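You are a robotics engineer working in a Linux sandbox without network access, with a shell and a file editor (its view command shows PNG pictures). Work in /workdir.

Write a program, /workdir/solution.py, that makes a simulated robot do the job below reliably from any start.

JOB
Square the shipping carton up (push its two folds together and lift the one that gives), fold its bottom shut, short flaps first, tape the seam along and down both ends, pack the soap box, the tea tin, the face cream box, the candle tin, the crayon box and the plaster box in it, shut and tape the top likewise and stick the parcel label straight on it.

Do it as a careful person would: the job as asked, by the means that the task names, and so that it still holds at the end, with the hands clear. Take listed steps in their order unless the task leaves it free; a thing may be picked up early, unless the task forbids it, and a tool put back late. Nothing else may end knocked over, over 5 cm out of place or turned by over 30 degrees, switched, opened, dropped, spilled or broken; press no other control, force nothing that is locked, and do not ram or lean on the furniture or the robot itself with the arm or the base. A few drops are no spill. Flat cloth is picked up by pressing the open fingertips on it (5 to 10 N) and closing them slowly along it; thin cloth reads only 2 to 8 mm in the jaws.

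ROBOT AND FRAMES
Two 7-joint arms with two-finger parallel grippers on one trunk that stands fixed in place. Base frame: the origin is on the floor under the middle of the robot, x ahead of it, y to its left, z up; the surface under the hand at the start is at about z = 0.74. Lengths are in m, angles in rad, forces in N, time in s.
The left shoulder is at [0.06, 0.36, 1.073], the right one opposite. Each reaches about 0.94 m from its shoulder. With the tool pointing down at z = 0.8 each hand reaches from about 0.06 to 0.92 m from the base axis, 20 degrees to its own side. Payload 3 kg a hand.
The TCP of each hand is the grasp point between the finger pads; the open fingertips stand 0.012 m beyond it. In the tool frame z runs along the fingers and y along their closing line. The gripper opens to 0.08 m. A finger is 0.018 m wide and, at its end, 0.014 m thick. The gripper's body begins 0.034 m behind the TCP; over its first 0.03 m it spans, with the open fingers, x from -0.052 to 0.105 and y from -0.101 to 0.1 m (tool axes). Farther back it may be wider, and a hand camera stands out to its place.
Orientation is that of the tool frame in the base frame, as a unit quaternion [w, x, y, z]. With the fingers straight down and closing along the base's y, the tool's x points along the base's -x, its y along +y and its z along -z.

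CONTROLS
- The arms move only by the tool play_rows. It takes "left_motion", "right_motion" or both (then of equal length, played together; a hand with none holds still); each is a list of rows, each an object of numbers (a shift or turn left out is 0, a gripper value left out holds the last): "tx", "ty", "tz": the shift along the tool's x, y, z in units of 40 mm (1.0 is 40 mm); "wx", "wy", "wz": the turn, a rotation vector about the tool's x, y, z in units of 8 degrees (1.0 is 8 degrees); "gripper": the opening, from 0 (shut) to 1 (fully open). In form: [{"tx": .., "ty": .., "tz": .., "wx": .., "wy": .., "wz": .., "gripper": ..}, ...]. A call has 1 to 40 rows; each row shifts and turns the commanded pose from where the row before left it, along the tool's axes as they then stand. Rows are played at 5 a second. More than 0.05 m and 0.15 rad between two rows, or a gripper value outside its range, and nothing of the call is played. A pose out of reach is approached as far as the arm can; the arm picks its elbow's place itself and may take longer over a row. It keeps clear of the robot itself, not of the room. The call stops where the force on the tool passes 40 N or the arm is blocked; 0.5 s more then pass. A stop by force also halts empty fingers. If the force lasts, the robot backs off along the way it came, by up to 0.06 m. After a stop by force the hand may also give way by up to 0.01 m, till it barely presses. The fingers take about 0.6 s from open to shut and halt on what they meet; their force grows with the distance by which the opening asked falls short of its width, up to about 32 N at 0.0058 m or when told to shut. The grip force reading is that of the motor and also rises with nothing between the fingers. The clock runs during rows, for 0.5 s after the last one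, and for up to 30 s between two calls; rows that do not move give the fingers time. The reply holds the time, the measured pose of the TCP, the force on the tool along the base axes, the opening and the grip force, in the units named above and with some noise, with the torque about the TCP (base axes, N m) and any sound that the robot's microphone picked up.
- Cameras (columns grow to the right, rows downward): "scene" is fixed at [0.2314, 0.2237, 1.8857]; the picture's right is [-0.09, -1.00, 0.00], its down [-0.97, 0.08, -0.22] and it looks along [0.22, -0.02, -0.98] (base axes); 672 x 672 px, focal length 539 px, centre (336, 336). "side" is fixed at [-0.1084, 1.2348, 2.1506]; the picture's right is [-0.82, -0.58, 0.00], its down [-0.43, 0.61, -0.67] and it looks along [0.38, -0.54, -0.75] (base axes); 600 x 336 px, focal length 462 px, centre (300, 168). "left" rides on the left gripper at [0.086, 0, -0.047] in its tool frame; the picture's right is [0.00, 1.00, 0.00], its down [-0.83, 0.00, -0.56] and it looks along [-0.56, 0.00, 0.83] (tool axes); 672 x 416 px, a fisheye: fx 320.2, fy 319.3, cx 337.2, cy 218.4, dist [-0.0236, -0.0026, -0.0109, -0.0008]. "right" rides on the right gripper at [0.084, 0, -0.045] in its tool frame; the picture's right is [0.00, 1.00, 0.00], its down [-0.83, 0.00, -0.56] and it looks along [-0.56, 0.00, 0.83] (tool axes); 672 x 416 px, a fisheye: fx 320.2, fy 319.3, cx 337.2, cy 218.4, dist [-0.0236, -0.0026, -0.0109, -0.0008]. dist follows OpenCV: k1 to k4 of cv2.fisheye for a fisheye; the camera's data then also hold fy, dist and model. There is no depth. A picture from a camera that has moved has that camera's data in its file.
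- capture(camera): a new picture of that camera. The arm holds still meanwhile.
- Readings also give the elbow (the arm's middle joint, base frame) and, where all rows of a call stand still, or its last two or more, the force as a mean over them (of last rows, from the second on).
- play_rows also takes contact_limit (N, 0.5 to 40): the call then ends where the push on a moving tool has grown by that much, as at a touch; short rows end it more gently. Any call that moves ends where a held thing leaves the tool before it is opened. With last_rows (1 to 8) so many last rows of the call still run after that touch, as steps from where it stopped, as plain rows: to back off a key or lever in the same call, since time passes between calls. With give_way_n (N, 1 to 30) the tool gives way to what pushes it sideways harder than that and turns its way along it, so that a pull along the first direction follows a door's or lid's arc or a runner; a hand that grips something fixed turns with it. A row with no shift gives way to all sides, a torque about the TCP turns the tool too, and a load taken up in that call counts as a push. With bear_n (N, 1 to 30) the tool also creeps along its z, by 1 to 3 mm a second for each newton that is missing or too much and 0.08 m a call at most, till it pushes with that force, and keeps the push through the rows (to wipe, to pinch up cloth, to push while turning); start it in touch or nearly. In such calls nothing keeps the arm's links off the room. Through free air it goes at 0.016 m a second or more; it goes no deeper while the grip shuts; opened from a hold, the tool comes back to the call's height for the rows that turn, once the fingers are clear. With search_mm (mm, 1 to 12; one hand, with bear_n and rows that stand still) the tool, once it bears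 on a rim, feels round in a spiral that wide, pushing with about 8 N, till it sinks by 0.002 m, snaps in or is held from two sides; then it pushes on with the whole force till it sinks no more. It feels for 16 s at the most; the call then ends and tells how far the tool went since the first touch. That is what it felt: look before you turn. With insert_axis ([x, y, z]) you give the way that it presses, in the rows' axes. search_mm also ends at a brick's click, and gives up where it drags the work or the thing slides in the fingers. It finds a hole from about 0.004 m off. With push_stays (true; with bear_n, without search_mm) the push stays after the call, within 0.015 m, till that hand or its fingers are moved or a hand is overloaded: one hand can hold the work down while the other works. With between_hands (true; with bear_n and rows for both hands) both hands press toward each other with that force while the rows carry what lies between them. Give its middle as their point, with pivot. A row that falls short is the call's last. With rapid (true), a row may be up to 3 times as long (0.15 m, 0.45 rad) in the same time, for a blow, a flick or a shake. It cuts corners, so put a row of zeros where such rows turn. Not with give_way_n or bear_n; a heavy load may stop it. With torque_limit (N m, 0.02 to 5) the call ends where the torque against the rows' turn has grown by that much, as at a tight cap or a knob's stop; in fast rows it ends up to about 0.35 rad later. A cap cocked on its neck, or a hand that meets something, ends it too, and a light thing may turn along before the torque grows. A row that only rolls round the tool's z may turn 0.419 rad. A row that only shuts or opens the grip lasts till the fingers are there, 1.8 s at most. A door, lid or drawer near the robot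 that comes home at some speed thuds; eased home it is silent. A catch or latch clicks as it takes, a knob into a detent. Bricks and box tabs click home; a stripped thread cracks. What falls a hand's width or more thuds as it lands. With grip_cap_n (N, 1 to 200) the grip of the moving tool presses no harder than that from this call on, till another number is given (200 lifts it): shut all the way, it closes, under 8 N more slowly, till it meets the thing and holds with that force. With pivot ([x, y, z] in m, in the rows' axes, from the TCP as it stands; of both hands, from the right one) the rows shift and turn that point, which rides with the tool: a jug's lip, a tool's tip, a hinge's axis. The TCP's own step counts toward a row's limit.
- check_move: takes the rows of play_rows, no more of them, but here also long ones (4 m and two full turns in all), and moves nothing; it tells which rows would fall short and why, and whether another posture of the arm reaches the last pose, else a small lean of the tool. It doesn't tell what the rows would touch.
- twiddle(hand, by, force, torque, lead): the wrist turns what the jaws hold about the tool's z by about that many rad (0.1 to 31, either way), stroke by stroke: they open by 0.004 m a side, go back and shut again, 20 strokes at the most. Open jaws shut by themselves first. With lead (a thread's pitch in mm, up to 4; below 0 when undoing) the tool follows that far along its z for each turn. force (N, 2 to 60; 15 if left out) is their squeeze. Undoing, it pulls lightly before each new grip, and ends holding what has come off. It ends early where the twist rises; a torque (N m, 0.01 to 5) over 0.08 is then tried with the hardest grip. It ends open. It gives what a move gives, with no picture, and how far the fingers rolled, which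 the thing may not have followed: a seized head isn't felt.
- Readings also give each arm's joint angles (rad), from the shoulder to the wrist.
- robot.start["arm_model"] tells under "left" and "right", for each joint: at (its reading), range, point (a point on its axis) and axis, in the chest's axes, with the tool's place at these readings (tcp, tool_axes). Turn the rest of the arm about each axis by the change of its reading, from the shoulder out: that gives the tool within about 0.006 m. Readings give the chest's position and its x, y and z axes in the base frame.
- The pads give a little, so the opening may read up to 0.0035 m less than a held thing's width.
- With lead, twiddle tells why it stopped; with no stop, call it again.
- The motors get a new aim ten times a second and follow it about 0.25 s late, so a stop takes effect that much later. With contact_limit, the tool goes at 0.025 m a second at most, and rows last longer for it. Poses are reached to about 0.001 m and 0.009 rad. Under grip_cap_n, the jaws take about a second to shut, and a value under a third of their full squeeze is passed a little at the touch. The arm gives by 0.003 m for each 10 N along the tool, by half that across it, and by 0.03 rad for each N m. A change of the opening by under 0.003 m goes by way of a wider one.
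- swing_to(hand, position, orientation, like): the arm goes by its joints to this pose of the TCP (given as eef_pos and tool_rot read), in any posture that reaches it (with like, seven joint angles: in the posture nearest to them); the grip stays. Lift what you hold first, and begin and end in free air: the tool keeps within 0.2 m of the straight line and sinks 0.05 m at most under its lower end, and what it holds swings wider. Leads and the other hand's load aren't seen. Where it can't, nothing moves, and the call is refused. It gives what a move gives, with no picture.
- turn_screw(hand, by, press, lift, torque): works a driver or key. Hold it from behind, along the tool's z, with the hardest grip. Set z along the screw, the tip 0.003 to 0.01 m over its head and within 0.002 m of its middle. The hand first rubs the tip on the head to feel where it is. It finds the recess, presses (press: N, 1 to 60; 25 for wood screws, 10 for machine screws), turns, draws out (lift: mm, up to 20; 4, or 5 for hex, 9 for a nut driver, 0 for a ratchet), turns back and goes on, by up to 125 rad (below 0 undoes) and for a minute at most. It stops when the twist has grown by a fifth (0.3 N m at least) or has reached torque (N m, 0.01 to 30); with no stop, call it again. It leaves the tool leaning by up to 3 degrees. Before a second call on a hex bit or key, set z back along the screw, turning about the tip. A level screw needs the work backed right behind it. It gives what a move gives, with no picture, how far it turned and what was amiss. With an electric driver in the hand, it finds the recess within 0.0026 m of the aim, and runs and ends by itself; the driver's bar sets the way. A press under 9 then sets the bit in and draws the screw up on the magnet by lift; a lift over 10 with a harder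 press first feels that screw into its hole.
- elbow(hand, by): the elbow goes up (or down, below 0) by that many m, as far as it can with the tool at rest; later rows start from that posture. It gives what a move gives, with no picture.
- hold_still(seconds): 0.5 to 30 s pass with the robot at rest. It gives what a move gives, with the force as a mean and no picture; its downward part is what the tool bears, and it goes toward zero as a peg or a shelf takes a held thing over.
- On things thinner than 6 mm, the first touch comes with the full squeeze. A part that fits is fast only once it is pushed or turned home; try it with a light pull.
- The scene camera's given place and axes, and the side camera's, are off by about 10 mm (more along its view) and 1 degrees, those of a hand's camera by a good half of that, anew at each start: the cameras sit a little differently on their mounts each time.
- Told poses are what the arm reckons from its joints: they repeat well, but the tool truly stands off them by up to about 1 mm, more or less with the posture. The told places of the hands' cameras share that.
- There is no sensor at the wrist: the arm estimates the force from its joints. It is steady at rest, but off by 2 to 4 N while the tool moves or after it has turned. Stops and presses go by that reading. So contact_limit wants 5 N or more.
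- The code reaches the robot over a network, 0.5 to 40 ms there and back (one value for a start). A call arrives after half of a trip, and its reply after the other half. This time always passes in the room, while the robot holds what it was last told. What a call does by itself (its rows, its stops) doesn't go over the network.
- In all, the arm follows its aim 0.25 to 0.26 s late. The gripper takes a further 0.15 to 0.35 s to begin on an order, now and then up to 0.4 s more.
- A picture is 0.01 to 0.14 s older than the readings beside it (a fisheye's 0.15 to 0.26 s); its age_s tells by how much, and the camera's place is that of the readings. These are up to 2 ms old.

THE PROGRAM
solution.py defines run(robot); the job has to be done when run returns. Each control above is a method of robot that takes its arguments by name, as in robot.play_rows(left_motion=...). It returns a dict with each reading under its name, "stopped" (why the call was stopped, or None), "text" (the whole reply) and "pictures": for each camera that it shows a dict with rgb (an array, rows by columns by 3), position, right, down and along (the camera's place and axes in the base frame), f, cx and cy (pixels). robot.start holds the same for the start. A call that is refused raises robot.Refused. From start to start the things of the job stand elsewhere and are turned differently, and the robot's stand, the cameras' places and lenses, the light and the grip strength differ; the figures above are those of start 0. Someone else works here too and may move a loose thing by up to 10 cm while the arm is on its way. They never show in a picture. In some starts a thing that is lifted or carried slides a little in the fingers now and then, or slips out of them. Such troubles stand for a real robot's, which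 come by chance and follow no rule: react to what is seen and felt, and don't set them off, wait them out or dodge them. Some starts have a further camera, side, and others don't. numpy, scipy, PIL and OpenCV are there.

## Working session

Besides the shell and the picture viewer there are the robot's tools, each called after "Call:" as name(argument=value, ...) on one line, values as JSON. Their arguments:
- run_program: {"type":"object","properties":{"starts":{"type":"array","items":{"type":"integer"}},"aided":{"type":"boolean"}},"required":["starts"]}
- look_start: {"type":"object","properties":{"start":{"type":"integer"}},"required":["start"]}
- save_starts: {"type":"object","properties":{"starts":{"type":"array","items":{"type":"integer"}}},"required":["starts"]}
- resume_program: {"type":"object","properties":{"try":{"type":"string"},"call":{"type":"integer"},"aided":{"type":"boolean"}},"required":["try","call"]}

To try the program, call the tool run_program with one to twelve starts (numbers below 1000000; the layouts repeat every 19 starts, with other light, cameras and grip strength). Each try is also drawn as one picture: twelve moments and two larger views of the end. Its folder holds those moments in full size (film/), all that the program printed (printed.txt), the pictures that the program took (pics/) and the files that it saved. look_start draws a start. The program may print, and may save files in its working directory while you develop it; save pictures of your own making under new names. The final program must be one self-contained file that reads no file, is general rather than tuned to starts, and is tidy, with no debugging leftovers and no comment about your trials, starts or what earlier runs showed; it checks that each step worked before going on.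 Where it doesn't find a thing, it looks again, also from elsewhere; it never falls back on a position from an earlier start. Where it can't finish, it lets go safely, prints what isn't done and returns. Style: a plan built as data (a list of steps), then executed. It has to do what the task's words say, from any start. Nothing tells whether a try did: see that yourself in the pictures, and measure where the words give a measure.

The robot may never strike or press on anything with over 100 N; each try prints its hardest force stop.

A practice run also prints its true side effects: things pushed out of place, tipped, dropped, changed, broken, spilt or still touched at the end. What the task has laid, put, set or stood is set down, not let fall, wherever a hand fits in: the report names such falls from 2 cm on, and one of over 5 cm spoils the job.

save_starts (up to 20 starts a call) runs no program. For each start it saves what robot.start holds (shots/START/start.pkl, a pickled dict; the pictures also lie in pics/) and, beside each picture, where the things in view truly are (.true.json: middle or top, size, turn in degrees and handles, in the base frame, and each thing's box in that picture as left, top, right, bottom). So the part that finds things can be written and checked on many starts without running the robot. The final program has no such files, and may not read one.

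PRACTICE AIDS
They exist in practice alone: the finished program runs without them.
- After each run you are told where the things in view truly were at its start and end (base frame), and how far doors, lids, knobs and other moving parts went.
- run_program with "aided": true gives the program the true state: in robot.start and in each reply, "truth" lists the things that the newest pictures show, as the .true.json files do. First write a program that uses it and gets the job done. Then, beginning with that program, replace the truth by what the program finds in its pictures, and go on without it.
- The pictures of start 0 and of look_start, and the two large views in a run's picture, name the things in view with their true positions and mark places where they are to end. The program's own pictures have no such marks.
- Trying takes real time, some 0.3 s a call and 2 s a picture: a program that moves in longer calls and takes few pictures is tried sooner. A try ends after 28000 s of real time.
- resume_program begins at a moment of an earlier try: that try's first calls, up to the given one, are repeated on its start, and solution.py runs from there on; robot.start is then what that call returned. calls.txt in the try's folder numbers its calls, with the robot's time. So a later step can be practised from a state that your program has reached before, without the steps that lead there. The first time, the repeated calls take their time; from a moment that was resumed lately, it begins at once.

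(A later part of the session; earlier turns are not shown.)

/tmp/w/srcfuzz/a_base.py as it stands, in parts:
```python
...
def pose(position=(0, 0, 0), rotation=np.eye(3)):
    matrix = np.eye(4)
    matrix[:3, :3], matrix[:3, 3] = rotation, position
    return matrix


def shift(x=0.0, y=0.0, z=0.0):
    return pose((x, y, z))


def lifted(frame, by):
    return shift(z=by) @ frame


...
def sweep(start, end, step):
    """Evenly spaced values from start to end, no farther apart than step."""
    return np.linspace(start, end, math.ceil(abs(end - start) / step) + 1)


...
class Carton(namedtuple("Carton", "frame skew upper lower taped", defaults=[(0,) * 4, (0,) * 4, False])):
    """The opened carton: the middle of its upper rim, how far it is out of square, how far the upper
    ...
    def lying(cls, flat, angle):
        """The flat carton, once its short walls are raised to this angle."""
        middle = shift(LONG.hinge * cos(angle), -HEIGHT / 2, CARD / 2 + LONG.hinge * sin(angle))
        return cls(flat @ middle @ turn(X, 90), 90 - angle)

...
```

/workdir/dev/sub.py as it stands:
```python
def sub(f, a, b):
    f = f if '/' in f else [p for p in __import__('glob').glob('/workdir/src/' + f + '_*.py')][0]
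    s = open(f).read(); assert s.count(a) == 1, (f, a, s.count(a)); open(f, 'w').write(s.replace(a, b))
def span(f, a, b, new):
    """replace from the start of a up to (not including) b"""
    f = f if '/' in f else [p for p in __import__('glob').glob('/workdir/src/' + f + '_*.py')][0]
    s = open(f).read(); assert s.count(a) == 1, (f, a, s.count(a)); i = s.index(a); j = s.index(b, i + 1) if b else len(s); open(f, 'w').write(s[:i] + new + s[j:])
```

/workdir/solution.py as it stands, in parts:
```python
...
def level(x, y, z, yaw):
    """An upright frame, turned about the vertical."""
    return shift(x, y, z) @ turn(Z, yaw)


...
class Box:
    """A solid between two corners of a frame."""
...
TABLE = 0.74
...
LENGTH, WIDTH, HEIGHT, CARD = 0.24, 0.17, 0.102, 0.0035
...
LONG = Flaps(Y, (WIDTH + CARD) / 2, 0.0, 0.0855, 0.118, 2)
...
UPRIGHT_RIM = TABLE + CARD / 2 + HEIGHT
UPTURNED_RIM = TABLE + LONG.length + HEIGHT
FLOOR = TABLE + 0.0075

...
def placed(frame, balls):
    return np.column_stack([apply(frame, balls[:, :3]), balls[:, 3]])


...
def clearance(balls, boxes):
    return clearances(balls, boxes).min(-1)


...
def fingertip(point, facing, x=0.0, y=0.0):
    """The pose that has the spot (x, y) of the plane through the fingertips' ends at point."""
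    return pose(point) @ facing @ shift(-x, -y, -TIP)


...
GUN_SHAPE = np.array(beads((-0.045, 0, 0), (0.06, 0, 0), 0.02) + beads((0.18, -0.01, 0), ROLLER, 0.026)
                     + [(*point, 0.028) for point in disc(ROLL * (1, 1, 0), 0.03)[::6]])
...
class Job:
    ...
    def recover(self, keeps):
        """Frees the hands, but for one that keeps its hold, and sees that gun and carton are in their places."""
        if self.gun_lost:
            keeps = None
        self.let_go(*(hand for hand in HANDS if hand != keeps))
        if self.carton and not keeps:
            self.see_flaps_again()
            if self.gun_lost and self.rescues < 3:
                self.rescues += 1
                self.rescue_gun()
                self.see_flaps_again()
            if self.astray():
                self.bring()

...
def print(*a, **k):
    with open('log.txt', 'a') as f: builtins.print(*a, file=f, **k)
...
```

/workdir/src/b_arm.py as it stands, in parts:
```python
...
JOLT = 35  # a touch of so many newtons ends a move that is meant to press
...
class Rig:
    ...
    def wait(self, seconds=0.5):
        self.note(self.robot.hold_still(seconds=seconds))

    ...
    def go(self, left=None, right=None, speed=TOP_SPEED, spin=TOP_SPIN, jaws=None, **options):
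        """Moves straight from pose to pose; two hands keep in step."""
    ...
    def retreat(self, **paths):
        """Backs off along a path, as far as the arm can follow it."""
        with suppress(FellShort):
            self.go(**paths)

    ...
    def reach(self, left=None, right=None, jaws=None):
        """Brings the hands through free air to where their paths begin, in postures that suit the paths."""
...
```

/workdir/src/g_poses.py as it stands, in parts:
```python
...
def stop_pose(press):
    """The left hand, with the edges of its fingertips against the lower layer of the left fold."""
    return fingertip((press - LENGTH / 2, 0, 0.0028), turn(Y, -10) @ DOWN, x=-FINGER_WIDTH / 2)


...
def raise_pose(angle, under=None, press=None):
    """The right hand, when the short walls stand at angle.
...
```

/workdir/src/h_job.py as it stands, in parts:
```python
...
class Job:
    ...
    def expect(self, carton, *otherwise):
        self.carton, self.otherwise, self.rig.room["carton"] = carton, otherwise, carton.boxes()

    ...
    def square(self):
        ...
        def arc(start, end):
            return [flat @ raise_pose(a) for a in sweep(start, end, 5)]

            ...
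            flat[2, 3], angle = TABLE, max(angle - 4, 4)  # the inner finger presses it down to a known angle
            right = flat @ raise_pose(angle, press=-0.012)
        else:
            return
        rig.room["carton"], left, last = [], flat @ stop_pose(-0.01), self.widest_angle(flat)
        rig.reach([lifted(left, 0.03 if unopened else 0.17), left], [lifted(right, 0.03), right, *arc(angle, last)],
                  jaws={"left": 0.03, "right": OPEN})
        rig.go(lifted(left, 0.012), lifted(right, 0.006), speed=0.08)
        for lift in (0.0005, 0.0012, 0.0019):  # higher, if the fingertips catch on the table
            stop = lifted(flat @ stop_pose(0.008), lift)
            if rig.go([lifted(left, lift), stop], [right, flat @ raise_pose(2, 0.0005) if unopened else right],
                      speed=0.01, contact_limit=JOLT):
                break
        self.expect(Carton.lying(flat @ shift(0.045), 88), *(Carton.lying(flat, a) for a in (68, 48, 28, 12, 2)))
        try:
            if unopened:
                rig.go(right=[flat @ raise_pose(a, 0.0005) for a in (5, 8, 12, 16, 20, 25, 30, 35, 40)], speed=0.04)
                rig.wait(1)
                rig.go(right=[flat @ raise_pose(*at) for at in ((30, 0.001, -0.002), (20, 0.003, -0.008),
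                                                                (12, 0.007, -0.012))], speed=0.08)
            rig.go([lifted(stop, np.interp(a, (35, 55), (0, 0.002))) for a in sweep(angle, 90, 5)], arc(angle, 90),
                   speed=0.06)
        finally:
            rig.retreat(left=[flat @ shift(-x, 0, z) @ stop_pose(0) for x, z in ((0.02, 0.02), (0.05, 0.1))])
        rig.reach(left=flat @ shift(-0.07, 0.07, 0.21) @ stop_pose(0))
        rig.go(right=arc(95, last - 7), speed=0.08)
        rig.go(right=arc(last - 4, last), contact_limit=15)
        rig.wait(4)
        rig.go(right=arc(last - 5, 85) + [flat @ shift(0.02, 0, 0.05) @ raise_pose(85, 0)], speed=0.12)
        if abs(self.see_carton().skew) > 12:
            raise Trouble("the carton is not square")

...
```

```bash
cd /workdir; dev/lg 075 2 5 | head -75; dev/lg 076 6 13 | grep -E "==|STOP|TROUBLE|FALLEN|GUN|bluet|CARTON|TAPE|thud" | cut -c1-170 | head -90
```

```text
--- 075_start68
== 3 square the carton up (call 32,cpu 0,14:21)
WAY right .15 swings 0
WAY left .04 swings 1 [-1. -.1 .9 2.4 .4 .8 -1.9] [-1. .6 .7 2.4 -.5 .4 -1.5]
 #33 play5 t=60.0 R(.532,.026,.799) F(0,-1,-0) o80.0 | C=530,286,742,-90,0 
 #34 play1 t=60.9 L(.528,.384,1.013) F(-0,-1,-1) o30.2 | 
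 #35 swin t=62.7 L(.531,.430,.824) F(-0,-1,-1) o30.2 | 
 #36 play1 t=63.5 L(.530,.430,.783) F(-1,-1,-2) o30.2 | 
 #37 play2 t=64.4 L(.530,.431,.765) F(-1,0,-1) o30.2 R(.531,.026,.774) F(0,-2,-2) o80.0 | 
 #38 play15 t=68.0 L(.531,.417,.754) F(-0,10,3) o30.2 R(.533,.035,.766) F(1,-11,2) o80.0 | 
 #39 play18 t=72.1 R(.534,.077,.874) F(-1,-11,6) o80.0 | lw=41 
 #41 play8 t=75.8 R(.531,.028,.790) F(0,-1,1) o80.0 | lw=11 C=529,281,742,-90,0 
 #42 play27 t=80.3 L(.530,.417,.754) F(0,3,-1) o30.2 R(.533,.103,.894) F(-1,-2,0) o80.0 | lw=55 C=530,284,743,-90,0 STOP stopped in row 21 (right hand): the force on the tool passed its limit at 40 N
 #43 play3 t=81.5 L(.529,.470,.853) F(0,-0,0) o30.2 | lw=6 C=533,345,750,-90,4 
TROUBLE square:1834>go:487
Trouble in the step 'square the carton up': stopped in row 21 (right hand): the force on the tool passed its limit at 40 N
 #45 play1 t=82.5 L(.529,.470,.854) F(-0,-1,1) o40.3 | 
 #46 play13 t=85.8 L(.529,.470,1.054) F(0,-1,0) o40.3 R(.532,.103,1.069) F(-0,-0,-0) o80.0 | 
 #47 play8 t=88.7 L(.436,.382,1.068) F(1,1,1) o40.3 R(.430,.103,1.067) F(-1,1,-3) o80.0 | 
CARTON (.482,.258,-90) sk 81 [0 0 0 0] moved [75. 1.] err [ 1. -2.] 4 -2 0
== 2 make room round the flat carton (call 50,cpu 8,14:22)
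== 3 square the carton up (call 50,cpu 8,14:22)
 #51 play11 t=96.8 L(.534,.483,.924) F(1,0,0) o30.2 R(.532,.078,.800) F(-1,1,1) o80.0 | 
 #52 play10 t=99.3 L(.535,.482,.767) F(0,-0,6) o30.2 R(.532,.078,.775) F(-1,1,-0) o80.0 | 
 #53 play15 t=103.7 L(.538,.470,.767) F(-2,9,28) o30.2 R(.531,.079,.770) F(1,-2,-0) o80.0 | C=536,339,749,-91,4 soapb=740,674,758,-111,0 teati=699,583,765,-94,0 facec=659,491,765,-118,0 candle=661,709
 #54 play31 t=110.4 L(.537,.471,.766) F(-1,10,24) o30.5 R(.534,.240,.919) F(0,-3,2) o80.0 | lw=108 C=533,283,747,-91,2 soapb=738,670,758,-110,0 teati=699,578,765,-93,0 candle=659,704,761,-148,0 crayon
 #55 play3 t=111.7 L(.534,.522,.853) F(-0,-0,0) o30.2 | lw=102 C=532,295,742,-91,0 soapb=739,673,758,-111,0 teati=698,582,765,-94,0 facec=657,494,765,-117,0 candle=661,709,761,-149,0 crayon=620,618,75
 #56 play3 t=112.9 L(.604,.541,.964) F(0,-0,-1) o30.2 | 
 #57 play5 t=114.4 R(.534,.298,.905) F(1,-2,0) o80.0 | ltf=3 lw=119 C=526,306,742,-94,0 
 #58 play2 t=115.7 R(.534,.315,.896) F(0,0,2) o80.0 | lw=126 C=524,308,742,-95,0 
 #60 play10 t=123.0 R(.533,.212,.982) F(-0,2,1) o80.0 | ltf=1 lw=72 
 #61 play8 t=125.3 L(.436,.434,1.068) F(1,0,0) o30.2 R(.433,.158,1.066) F(-2,1,-1) o80.0 | 
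CARTON (.470,.284,-95) sk 21 [0 0 0 0] moved [18. 5.] err [-1. -0.] 0 1 0
TROUBLE square:1844
Trouble in the step 'square the carton up': the carton is not square
 #66 play1 t=130.7 L(.436,.434,1.068) F(1,0,0) o40.3 | 
 #67 play1 t=131.5 L(.437,.434,1.070) F(1,1,-1) o40.3 R(.433,.158,1.070) F(-1,1,-0) o80.0 | 
 #68 play1 t=132.2 L(.431,.424,1.063) F(0,1,0) o40.3 R(.420,.144,1.061) F(-1,1,-0) o80.0 | 
CARTON (.470,.284,-95) sk 19 [0 0 0 0] moved [1. 0.] err [-0. -0.] 0 0 0
== 2 make room round the flat carton (call 71,cpu 13,14:23)
== 3 square the carton up (call 71,cpu 13,14:23)
WAY right .11 swings 0
WAY left .06 swings 1 [-1.1 -.7 .7 2.6 .8 1.3 -2. ] [-1.6 .4 1.4 2.4 -.3 .8 -1.7]
 #72 play8 t=139.7 R(.510,.147,.938) F(-1,1,2) o80.0 | 
 #73 play1 t=141.0 L(.431,.424,1.102) F(1,-0,0) o30.2 | 
 #74 swin t=142.7 L(.438,.483,.953) F(1,-0,-0) o30.2 | 
 #75 swin t=144.4 L(.537,.458,.964) F(-2,-1,0) o30.2 | 
 #76 play1 t=145.1 L(.537,.458,.923) F(-1,-1,-0) o30.2 | 
 #77 play10 t=147.7 L(.537,.458,.765) F(0,-1,-1) o30.2 R(.510,.147,.914) F(-1,2,1) o80.0 | 
 #78 play15 t=151.2 L(.535,.440,.755) F(0,5,1) o30.2 R(.510,.146,.907) F(-0,-4,2) o80.0 | lw=64 C=525,305,742,-95,0 
 #79 play7 t=153.2 L(.535,.440,.755) F(0,8,-1) o30.2 R(.517,.214,.917) F(-1,-7,-1) o80.0 | lw=108 C=520,250,744,-95,0 
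 #80 play3 t=154.5 L(.539,.497,.853) F(-0,0,-0) o30.2 | lw=105 C=520,261,742,-95,0 
 #81 play3 t=155.6 L(.611,.510,.964) F(-1,0,1) o30.2 | 
 #82 play8 t=157.8 R(.523,.305,.886) F(0,-2,2) o80.0 | C=522,293,742,-95,0 
 #83 play2 t=159.1 R(.525,.318,.873) F(-1,-0,2) o80.0 | C=523,295,742,-95,0 
 #85 play13 t=166.7 R(.513,.188,.981) F(0,2,-1) o80.0 | C=521,294,742,-95,0 
WAY left .03 swings 1 [-1.4 .5 1.2 2. -.4 1. -1.7] [-.3 -.6 0. 2.7 .4 1. -1.6]
 #86 play8 t=169.0 R(.420,.134,1.066) F(-0,0,-3) o80.0 | lw=91 
 #87 play1 t=169.8 L(.611,.511,1.003) F(-0,1,-0) o30.2 | 
 #88 swin t=171.6 L(.509,.474,.997) F(-1,0,2) o30.2 | 
 #89 swin t=173.5 L(.432,.416,1.107) F(0,1,0) o30.2 | 
 #90 play1 t=174.2 L(.431,.416,1.067) F(-1,1,0) o30.2 | 
CARTON (.470,.298,-95) sk -1 [0 0 0 0] moved [23. 0.] err [-0. -1.] 0 0 0
== 4 turn its bottom up (call 93,cpu 19,14:24)
WAY left .24 swings 0
 #94 play16 t=184.8 L(.533,.471,.871) F(-0,2,-0) o30.2 R(.505,.117,.871) F(-2,-1,-2) o30.0 | 
 #95 play2 t=185.8 L(.532,.443,.832) F(0,0,1) o30.2 R(.507,.143,.831) F(-1,-1,-2) o30.0 | 
 #96 play4 t=187.1 L(.530,.431,.832) F(1,18,-0) o30.2 R(.510,.155,.831) F(-3,-18,1) o30.0 | 
 #97 play18 t=191.3 L(.493,.234,.899) F(0,19,1) o30.2 R(.494,-.042,.898) F(2,-19,-8) o30.0 | lw=88 C=404,98,897,-90,90 
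 #98 play5 t=192.8 L(.491,.241,.880) F(1,-1,1) o30.2 R(.490,-.047,.879) F(3,2,-8) o30.0 | C=402,98,876,-90,90 
 #99 play3 t=194.1 L(.491,.295,.950) F(1,1,1) o30.2 R(.490,-.101,.948) F(2,1,-8) o30.0 | 
WAY right .05 swings 1 [ .5 .4 -.3 2. .9 1.7 -1.4] [ .2 -.5 .4 2.4 .4 .9 -.6]
 #100 play1 t=195.0 R(.490,-.101,.988) F(2,1,-10) o30.0 | 
 #101 swin t=197.2 R(.409,-.041,1.176) F(-1,-1,-3) o30.0 | 
 #102 play1 t=197.9 R(.409,-.041,1.137) F(-1,-0,-2) o30.0 | 
== 9 take the tape gun (call 107,cpu 0,14:30)
GUN (.454,-.143,1) err [ 0. -1.] 1
 #113 play1 t=223.6 R(.494,-.142,.754) F(-1,0,1) o21.9 M.0 | bluet@r=40,0,-15,16,-15 
== 10 start the tape on the bottom's far end (call 114,cpu 1,14:31)
 #115 play3 t=230.9 R(.495,-.141,.964) F(0,-0,-1) o1.2 | heard: thud 
 #116 swin t=231.9 R(.504,-.135,.972) F(-1,-0,-1) o.0 | bbf=88 fbf=87 STOP stopped (right hand): the held thing left the tool; the commanded pose is now the measured one
TROUBLE start_tape:2196>reach:519
== 8 see that the bottom is shut (call 120,cpu 6,14:31)
CARTON (.469,.099,6) sk 1 [90 90 90 90] moved [1. 0.] err [-0. -3.] 1 0 0
== 9 take the tape gun (call 123,cpu 7,14:32)
 #124 play12 t=244.1 R(.522,-.143,.924) F(-1,0,-0) o45.1 | bluet=444,-210,761,45,176 
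GUN False truth (.444,-.210,45)
TROUBLE take_gun:2151>see_gun:2046
CARTON (.466,.105,6) sk 1 [90 88 54 54] moved [6. 1.] err [-1. -0.] 0 0 2
FALLEN (.444,-.210,44) [ .07 -.02 -1. .76] err [-2. 5. 4.] [-22. 6. -2.] [.24]
FALLEN (.444,-.210,44) [ .07 -.02 -1. .76] err [-2. 5. -3.] [-1. -4. -1.] [.16]
 #178 play2 t=333.5 R(.423,-.240,.780) F(0,-1,-3) o46.9 | STOP stopped in row 2 (right hand): the force on the tool changed by as much as was asked; the commanded pose no
CARTON (.466,.104,6) sk 1 [90 88 54 54] moved [1. 0.] err [-1. -1.] 0 0 2
FALLEN (.443,-.211,45) [ .07 -.02 -1. .76] err [-2. 2. 1.] [-21. 4. -1.] [.24]
FALLEN (.443,-.211,45) [ .07 -.02 -1. .76] err [ 0. 5. -3.] [-1. -4. -0.] [.17]
 #233 play2 t=428.2 R(.423,-.239,.781) F(-0,0,2) o46.9 | STOP stopped in row 2 (right hand): the force on the tool changed by as much as was asked; the commanded pose now
CARTON (.466,.104,6) sk 0 [90 90 54 54] moved [0. 0.] err [-1. -1.] 0 0 2
FALLEN (.442,-.211,44) [ .07 -.02 -1. .76] err [-2. 6. 9.] [-20. 6. -2.] [.23]
FALLEN (.442,-.211,44) [ .07 -.02 -1. .76] err [ 1. 5. -3.] [-1. -4. -1.] [.17]
 #287 play1 t=523.8 R(.417,-.241,.764) F(-0,2,1) o21.9 M.1 | bluet@r=-37,-1,-11,-18,-48 
 #289 play13 t=528.2 R(.418,-.241,1.073) F(-1,1,-7) o21.9 M.2 | bluet@r=1,-0,43,-17,135 
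 #292 play1 t=537.1 R(.644,-.140,1.080) F(-2,-1,-5) o21.9 M.2 | bluet@r=-19,1,42,-17,119 
 #293 play28 t=543.3 R(.415,-.142,.790) F(-2,-1,-2) o21.9 M.2 | bluet@r=38,-0,3,-17,21 
 #294 play1 t=544.8 R(.414,-.142,.768) F(2,-0,0) o21.9 M.0 | bluet@r=39,0,-1,-17,4 
 #295 play1 t=545.9 R(.414,-.142,.768) F(2,-1,0) o36.0 | bluet=453,-142,769,0,0 
GUN (.452,-.142,1) err [-1. -0.] 1
CARTON (.466,.104,6) sk 0 [90 90 54 54] moved [0. 0.] err [-1. -1.] 0 0 2
== 8 see that the bottom is shut (call 303,cpu 88,14:40)
CARTON (.467,.103,5) sk 1 [90 90 54 54] moved [2. 0.] err [-0. -2.] 0 0 2
TROUBLE see_seam:2021
CARTON (.466,.104,6) sk 0 [90 90 54 54] moved [1. 0.] err [-1. -1.] 0 0 2
== 7 fold the bottom's long flaps (call 313,cpu 93,14:40)
== 8 see that the bottom is shut (call 322,cpu 93,14:41)
CARTON (.468,.100,5) sk 0 [90 90 90 90] moved [5. 0.] err [ 0. -3.] 1 0 0
== 9 take the tape gun (call 325,cpu 94,14:41)
GUN (.452,-.142,0) err [-1. -0.] 0
 #331 play1 t=604.2 R(.493,-.140,.754) F(1,-2,2) o21.9 M.1 | bluet@r=41,-0,-15,17,-15 
== 10 start the tape on the bottom's far end (call 332,cpu 94,14:41)
 #333 play19 t=612.0 R(.493,-.141,.866) F(-1,-1,1) o.0 | bbf=88 fbf=88 C=460,188,878,-174,90 STOP stopped in row 1 (right hand): the held thing left the tool; the command
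TROUBLE start_tape:2196>reach:519
== 8 see that the bottom is shut (call 337,cpu 100,14:42)
CARTON (.470,.100,5) sk 0 [90 90 90 90] moved [2. 0.] err [ 0. -3.] 1 0 0
== 9 take the tape gun (call 340,cpu 102,14:42)
GUN (.452,-.142,1) err [-1. -1.] 1
 #346 play1 t=632.4 R(.492,-.142,.753) F(-2,1,1) o21.9 M.1 | bluet@r=39,-1,-16,17,-16 
== 10 start the tape on the bottom's far end (call 347,cpu 102,14:42)
== 11 tape the bottom's seam and near end (call 354,cpu 108,14:43)
 #367 play15 t=678.7 R(.191,.089,1.012) F(-9,2,-4) o24.7 M1.7 | C=463,189,876,-174,90 bluet@r=39,7,-15,9,-16 heard: rip 
 #369 play5 t=682.5 R(.262,.095,1.162) F(-2,1,-7) o21.9 M.4 | bluet@r=39,1,-16,17,-14 
== 12 put the tape gun back (call 370,cpu 109,14:44)
GUN (.454,-.143,1) err [-0. -0.] 1
== 13 check the bottom's tape (call 377,cpu 109,14:45)
CARTON (.467,.103,7) sk 2 [90 90 90 90] moved [4. 2.] err [-3. -3.] 1 2 0
TAPE [] 0000022223333434 999999999999 9888878888871000
```

```bash
cd /workdir && cat > /tmp/e.py <<'E'
exec(open('/workdir/dev/sub.py').read())
span('h','''        for lift in (0.0005, 0.0012, 0.0019):''','''        rig.reach(left=flat @ shift(-0.07, 0.07, 0.21)''','''        for lift in (0.0005, 0.0012, 0.0019):  # higher, if the fingertips catch on the table
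            if rig.go(lifted(np.array([left, flat @ stop_pose(0.008)]), lift),
                      [right, flat @ raise_pose(2, 0.0005) if unopened else right], speed=0.01, contact_limit=JOLT):
                break
        self.expect(Carton.lying(flat @ shift(0.045), 88), *(Carton.lying(flat, a) for a in (68, 48, 28, 12, 2)))
        # The squeeze is eased where the carton begins to slide over the table.
        stops = [flat @ stop_pose(np.interp(a, (35, 55, 72, 90), (0.008, 0, 0, 0.007))) for a in sweep(angle, 90, 5)]
        try:
            if unopened:
                rig.go(right=[flat @ raise_pose(a, 0.0005) for a in (5, 8, 12, 16, 20, 25, 30, 35, 40)], speed=0.04)
                rig.wait(1)
                rig.go(right=[flat @ raise_pose(*at) for at in ((30, 0.001, -0.002), (20, 0.003, -0.008),
                                                                (12, 0.007, -0.012))], speed=0.08)
            rig.go(lifted(np.array(stops), lift), arc(angle, 90), speed=0.08)
        except Trouble:
            rig.retreat(right=pose(flat[:3, :3] @ (0.06, 0, 0.06)) @ rig.aim["right"], speed=0.05)
            raise
        rig.retreat(left=[flat @ shift(-x, 0, z) @ stop_pose(0) for x, z in ((0.02, 0.02), (0.05, 0.1))])
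''')
E
python3 /tmp/e.py; dev/res "072_68:3:3"; dev/lg 076 9 9 | grep -B3 -A1 -E "#178|#233|#287" | cut -c1-120
```

```text
072_start68 call 32
2751 solution.py
 #175 play3 t=327.4 R(.462,-.103,1.103) F(2,2,-4) o46.9 | 
 #176 swin t=329.5 R(.433,-.229,.920) F(3,3,-1) o46.9 | 
 #177 play3 t=330.7 R(.432,-.230,.821) F(0,2,1) o46.9 | 
 #178 play2 t=333.5 R(.423,-.240,.780) F(0,-1,-3) o46.9 | STOP stopped in row 2 (right hand): the force on the tool chan
Trouble in the step 'see that the bottom is shut': the hand does not get round the fallen tape gun
--
 #230 play4 t=422.0 R(.460,-.103,1.175) F(1,-1,-5) o46.9 | 
 #231 swin t=424.2 R(.433,-.229,.990) F(0,1,-3) o46.9 | 
 #232 play4 t=425.5 R(.432,-.228,.820) F(0,1,-3) o46.9 | 
 #233 play2 t=428.2 R(.423,-.239,.781) F(-0,0,2) o46.9 | STOP stopped in row 2 (right hand): the force on the tool chang
Trouble in the step 'see that the bottom is shut': the hand does not get round the fallen tape gun
--
 #284 play8 t=512.7 L(.406,.296,1.176) F(-1,0,2) o69.0 | 
 #285 play21 t=519.7 R(.433,-.227,.820) F(-2,-5,2) o46.9 | 
 #286 play2 t=522.7 R(.418,-.241,.763) F(0,0,0) o46.9 | 
 #287 play1 t=523.8 R(.417,-.241,.764) F(-0,2,1) o21.9 M.1 | bluet@r=-37,-1,-11,-18,-48 
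 #288 play1 t=525.1 R(.417,-.241,.764) F(0,0,1) o21.9 M.3 | 
```

Call:
resume_program(try="072_start68", call=32, aided=true)

```text
start 68: the program ran to its end; ended at 101 s after 23 calls; force stops 0; side effects: none; picture: runs/077_start68/film.png
truly, at the start (base frame, m): shipping carton middle [0.617, 0.268, 0.742], turned -90.0 degrees; soap box middle [0.74, 0.682, 0.758], turned -112.0 degrees; shipping carton inside top [0.573, 0.267, 0.828], turned -90.0 degrees; tea tin middle [0.698, 0.591, 0.765], turned -95.0 degrees; face cream box middle [0.656, 0.5, 0.765], turned -119.0 degrees; candle tin middle [0.662, 0.718, 0.761], turned -150.0 degrees; crayon box middle [0.62, 0.627, 0.754], turned -117.0 degrees; plaster box middle [0.578, 0.536, 0.757], turned -111.0 degrees; parcel label middle [0.598, -0.27, 0.815], turned -105.0 degrees; shipping carton back bottom flap middle [0.525, 0.097, 0.752], turned to 0.0 degrees (shut 90.0, open 0.0); picking tray middle [0.659, 0.609, 0.747], turned -115.0 degrees; shipping carton left bottom flap middle [0.527, 0.302, 0.749], turned to 0.0 degrees (shut 90.0, open 0.0); blue tape gun middle [0.578, -0.095, 0.769], turned -2.0 degrees; shipping carton back wall middle [0.618, 0.098, 0.752], turned to 178.0 degrees (shut 90.0, open 0.0); shipping carton front bottom flap middle [0.523, 0.267, 0.742], turned to 0.0 degrees (shut 90.0, open 0.0); shipping carton left wall middle [0.617, 0.303, 0.749], turned to 2.0 degrees (shut 90.0, open 0.0)
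truly, at the end (base frame, m): shipping carton middle [0.529, 0.24, 0.742], turned -89.0 degrees; soap box middle [0.74, 0.682, 0.758], turned -112.0 degrees; tea tin middle [0.698, 0.591, 0.765], turned -95.0 degrees; face cream box middle [0.656, 0.5, 0.765], turned -119.0 degrees; candle tin middle [0.662, 0.718, 0.761], turned -150.0 degrees; crayon box middle [0.62, 0.627, 0.754], turned -117.0 degrees; plaster box middle [0.578, 0.536, 0.757], turned -111.0 degrees; parcel label middle [0.598, -0.27, 0.815], turned -105.0 degrees; shipping carton back bottom flap middle [0.435, 0.238, 0.915], turned to 0.0 degrees (shut 90.0, open 0.0); shipping carton back wall middle [0.529, 0.24, 0.915], turned to 90.1 degrees (shut 90.0, open 0.0); shipping carton right bottom flap middle [0.441, 0.117, 0.828], turned to 0.0 degrees (shut 90.0, open 0.0); shipping carton left bottom flap middle [0.438, 0.36, 0.829], turned to 0.0 degrees (shut 90.0, open 0.0); shipping carton left wall middle [0.528, 0.362, 0.829], turned to 89.9 degrees (shut 90.0, open 0.0); shipping carton right wall middle [0.531, 0.118, 0.829], turned to 89.9 degrees (shut 90.0, open 0.0); shipping carton back top flap middle [0.623, 0.241, 0.915], turned to 0.0 degrees (shut 90.0, open 0.0); shipping carton left top flap middle [0.617, 0.363, 0.829], turned to 0.0 degrees (shut 90.0, open 0.0)
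truly, parts that move: shipping carton back bottom flap turns from 90 (shut) to 0 (open) degrees: 0 at the start, 0 to 0 on the way, 0 at the end; shipping carton left bottom flap turns from 90 (shut) to 0 (open) degrees: 0 at the start, 0 to 0 on the way, 0 at the end; shipping carton back wall turns from 90 (shut) to 0 (open) degrees: 178 at the start, 45 to 178 on the way, 90.1 at the end; shipping carton front bottom flap turns from 90 (shut) to 0 (open) degrees: 0 at the start, 0 to 0.1 on the way, 0.1 at the end; shipping carton left wall turns from 90 (shut) to 0 (open) degrees: 2 at the start, 2 to 135 on the way, 89.9 at the end; shipping carton left top flap turns from 90 (shut) to 0 (open) degrees: 0 at the start, 0 to 0 on the way, 0 at the end; shipping carton front top flap turns from 90 (shut) to 0 (open) degrees: 0 at the start, 0 to 0.1 on the way, 0.1 at the end; shipping carton back top flap turns from 90 (shut) to 0 (open) degrees: 0 at the start, 0 to 0 on the way, 0 at the end
flaws [] left 0
```

```bash
cd /workdir; dev/lg 077 2 5 | tail -n +8 | head -25
```

```text
 #36 play1 t=63.9 L(.530,.430,.784) F(-1,-0,-1) o30.2 | 
 #37 play2 t=64.8 L(.530,.431,.765) F(-1,-1,-2) o30.2 R(.531,.026,.774) F(1,0,-1) o80.0 | 
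 #38 play15 t=68.4 L(.531,.417,.755) F(0,11,1) o30.2 R(.533,.035,.766) F(1,-13,1) o80.0 | 
 #39 play18 t=72.5 R(.534,.077,.874) F(-1,-13,6) o80.0 | lw=41 
 #41 play8 t=76.2 R(.532,.028,.791) F(1,-0,0) o80.0 | lw=10 C=530,281,742,-90,0 
 #42 play18 t=80.3 L(.531,.418,.756) F(0,12,6) o30.2 R(.532,.187,.930) F(-0,-5,18) o80.0 | lw=99 C=531,243,742,-90,0 
 #43 play3 t=81.5 L(.529,.471,.853) F(-0,0,1) o30.2 | 
 #44 play3 t=82.8 L(.599,.490,.964) F(0,0,2) o30.2 | 
 #45 play8 t=85.0 R(.531,.279,.885) F(-0,-4,5) o80.0 | lw=135 
 #46 play2 t=86.3 R(.532,.286,.885) F(-1,1,1) o80.0 | C=531,248,742,-90,0 STOP stopped in row 2 (right hand): the force on the tool changed by as much as was asked; the commanded pose now l
 #48 play13 t=94.0 R(.531,.158,.980) F(-1,2,-2) o80.0 | lw=91 C=529,240,742,-89,0 
 #49 play11 t=96.7 L(.437,.382,1.069) F(2,1,2) o30.2 R(.430,.102,1.065) F(-2,0,-1) o80.0 | 
 #52 play1 t=99.6 L(.437,.382,1.068) F(2,1,1) o30.2 R(.430,.103,1.068) F(-2,-2,-4) o80.0 | 
CARTON (.478,.239,-89) sk 0 [0 0 0 0] moved [3. 1.] err [-1. -1.] 0 0 0
```

```bash
cd /workdir && python3 - <<'E'
exec(open('/workdir/dev/sub.py').read())
sub('h','self.rescues < 3','self.rescues < 4')
E
./build; awk 'length>120{print FILENAME": "FNR": "$0}' src/*.py; python3 -m pyflakes solution.py 2>&1 | head; python3 - <<'E'
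import ast,re,collections
s=open('/workdir/solution.py').read(); t=ast.parse(s)
defs=set()
for n in ast.walk(t):
    if isinstance(n,(ast.FunctionDef,ast.ClassDef)): defs.add(n.name)
    if isinstance(n,ast.Name) and isinstance(n.ctx,ast.Store): defs.add(n.id)
    if isinstance(n,ast.Attribute) and isinstance(n.ctx,ast.Store): defs.add(n.attr)
use=collections.Counter([n.id for n in ast.walk(t) if isinstance(n,ast.Name) and isinstance(n.ctx,ast.Load)]+[n.attr for n in ast.walk(t) if isinstance(n,ast.Attribute) and isinstance(n.ctx,ast.Load)])
print('unused',[d for d in defs if not use[d]])
for f in ast.walk(t):
    if isinstance(f,ast.FunctionDef):
        st={n.id for n in ast.walk(f) if isinstance(n,ast.Name) and isinstance(n.ctx,ast.Store)}|{a.arg for a in f.args.args}; ld={n.id for n in ast.walk(f) if isinstance(n,ast.Name) and isinstance(n.ctx,ast.Load)}
        if st-ld-{'_','self'}: print(f.name,st-ld)
import builtins
allargs={a.arg for n in ast.walk(t) if isinstance(n,ast.arguments) for a in n.args+n.kwonlyargs+[x for x in (n.vararg,n.kwarg) if x]}
print('undefined',{n.id for n in ast.walk(t) if isinstance(n,ast.Name)}-defs-allargs-set(dir(builtins)))
E
grep -n -i -E "\b(start [0-9]|trial|run [0-9]|debug|truth|pickle|open\()" solution.py; grep -n "print(" solution.py
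```

```text
2577 solution.py
src/e_room.py: 6:             "stand": [Box(pose(), (-0.2, -0.05, 0.7), (-0.11, 0.05, 2)), Box(pose(), (-0.3, -0.5, 0), (0.17, 0.5, TABLE))],
src/g_poses.py: 82:     return fingertip(point + 0.045 * X * (flaps is LONG), facing, y=-side * math.copysign(finger, facing[:3, 1] @ flaps.out))
src/h_job.py: 182:             spots += [(costs[k], level(*places[k, :3], yaw)) for k in np.argsort(costs)[[0, 1, 2, 4, 7, 11, 17, 25, 35]]]
src/h_job.py: 552:             gaps = clearance(np.array([placed(pose(by * share) @ gun, GUN_SHAPE) for share in sweep(0, 1, 0.2)]), others)
python3.13: No module named pyflakes
unused ['__init__', 'UPTURNED_RIM', '_', 'run']
ways_by_rows {'alone'}
undefined {'Counter', 'Rotation', 'math', 'cv2', 'np', 'namedtuple', 'suppress', 'least_squares', 'maximum_filter1d', 'trouble', 'itertools'}
1193:        trial = carton._replace(upper=upper[:k] + [angle] + upper[k + 1:])
1194:        pieces = flap_edges(list(trial.panels())[3 * k + 1], 0.008, False, angle < 88 or not carton.taped)
1195:        edges = np.concatenate([view.along(pieces[view.sees(pieces.mean(1), trial.boxes())]) for view in views])
2560:            print(f"Trouble in the step '{step.title}': {trouble}")
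2577:    print("Not done: " + "; ".join(undone) if undone else "The parcel is packed, taped and labelled.")
```

```bash
cd /workdir && grep -l UPTURNED_RIM dev/* ; python3 - <<'E'
exec(open('/workdir/dev/sub.py').read())
sub('a','UPTURNED_RIM = TABLE + LONG.length + HEIGHT\n','')
sub('e','(-0.11, 0.05, 2)), Box(','(-0.11, 0.05, 2)),\n                      Box(')
sub('g','''    return fingertip(point + 0.045 * X * (flaps is LONG), facing, y=-side * math.copysign(finger, facing[:3, 1] @ flaps.out))
''','''    return fingertip(point + 0.045 * X * (flaps is LONG), facing,
                     y=-side * math.copysign(finger, facing[:3, 1] @ flaps.out))
''')
sub('h','''            spots += [(costs[k], level(*places[k, :3], yaw)) for k in np.argsort(costs)[[0, 1, 2, 4, 7, 11, 17, 25, 35]]]
''','''            spots += [(costs[k], level(*places[k, :3], yaw))
                      for k in np.argsort(costs)[[0, 1, 2, 4, 7, 11, 17, 25, 35]]]
''')
sub('h','''            gaps = clearance(np.array([placed(pose(by * share) @ gun, GUN_SHAPE) for share in sweep(0, 1, 0.2)]), others)
''','''            way = [placed(pose(by * share) @ gun, GUN_SHAPE) for share in sweep(0, 1, 0.2)]
            gaps = clearance(np.array(way), others)
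''')
s=open('/workdir/src/d_find.py').read().replace('trial','bent'); open('/workdir/src/d_find.py','w').write(s)
E
./build; awk 'length>120' solution.py; grep -n "bent" src/d_find.py; cp -r src bak/src_1455
```

```text
dev/x1.py
2580 solution.py
157:    """The flaps' outlines and the walls' corners; a crease shows only once it is bent."""
183:        bent = carton._replace(upper=upper[:k] + [angle] + upper[k + 1:])
184:        pieces = flap_edges(list(bent.panels())[3 * k + 1], 0.008, False, angle < 88 or not carton.taped)
185:        edges = np.concatenate([view.along(pieces[view.sees(pieces.mean(1), bent.boxes())]) for view in views])
```

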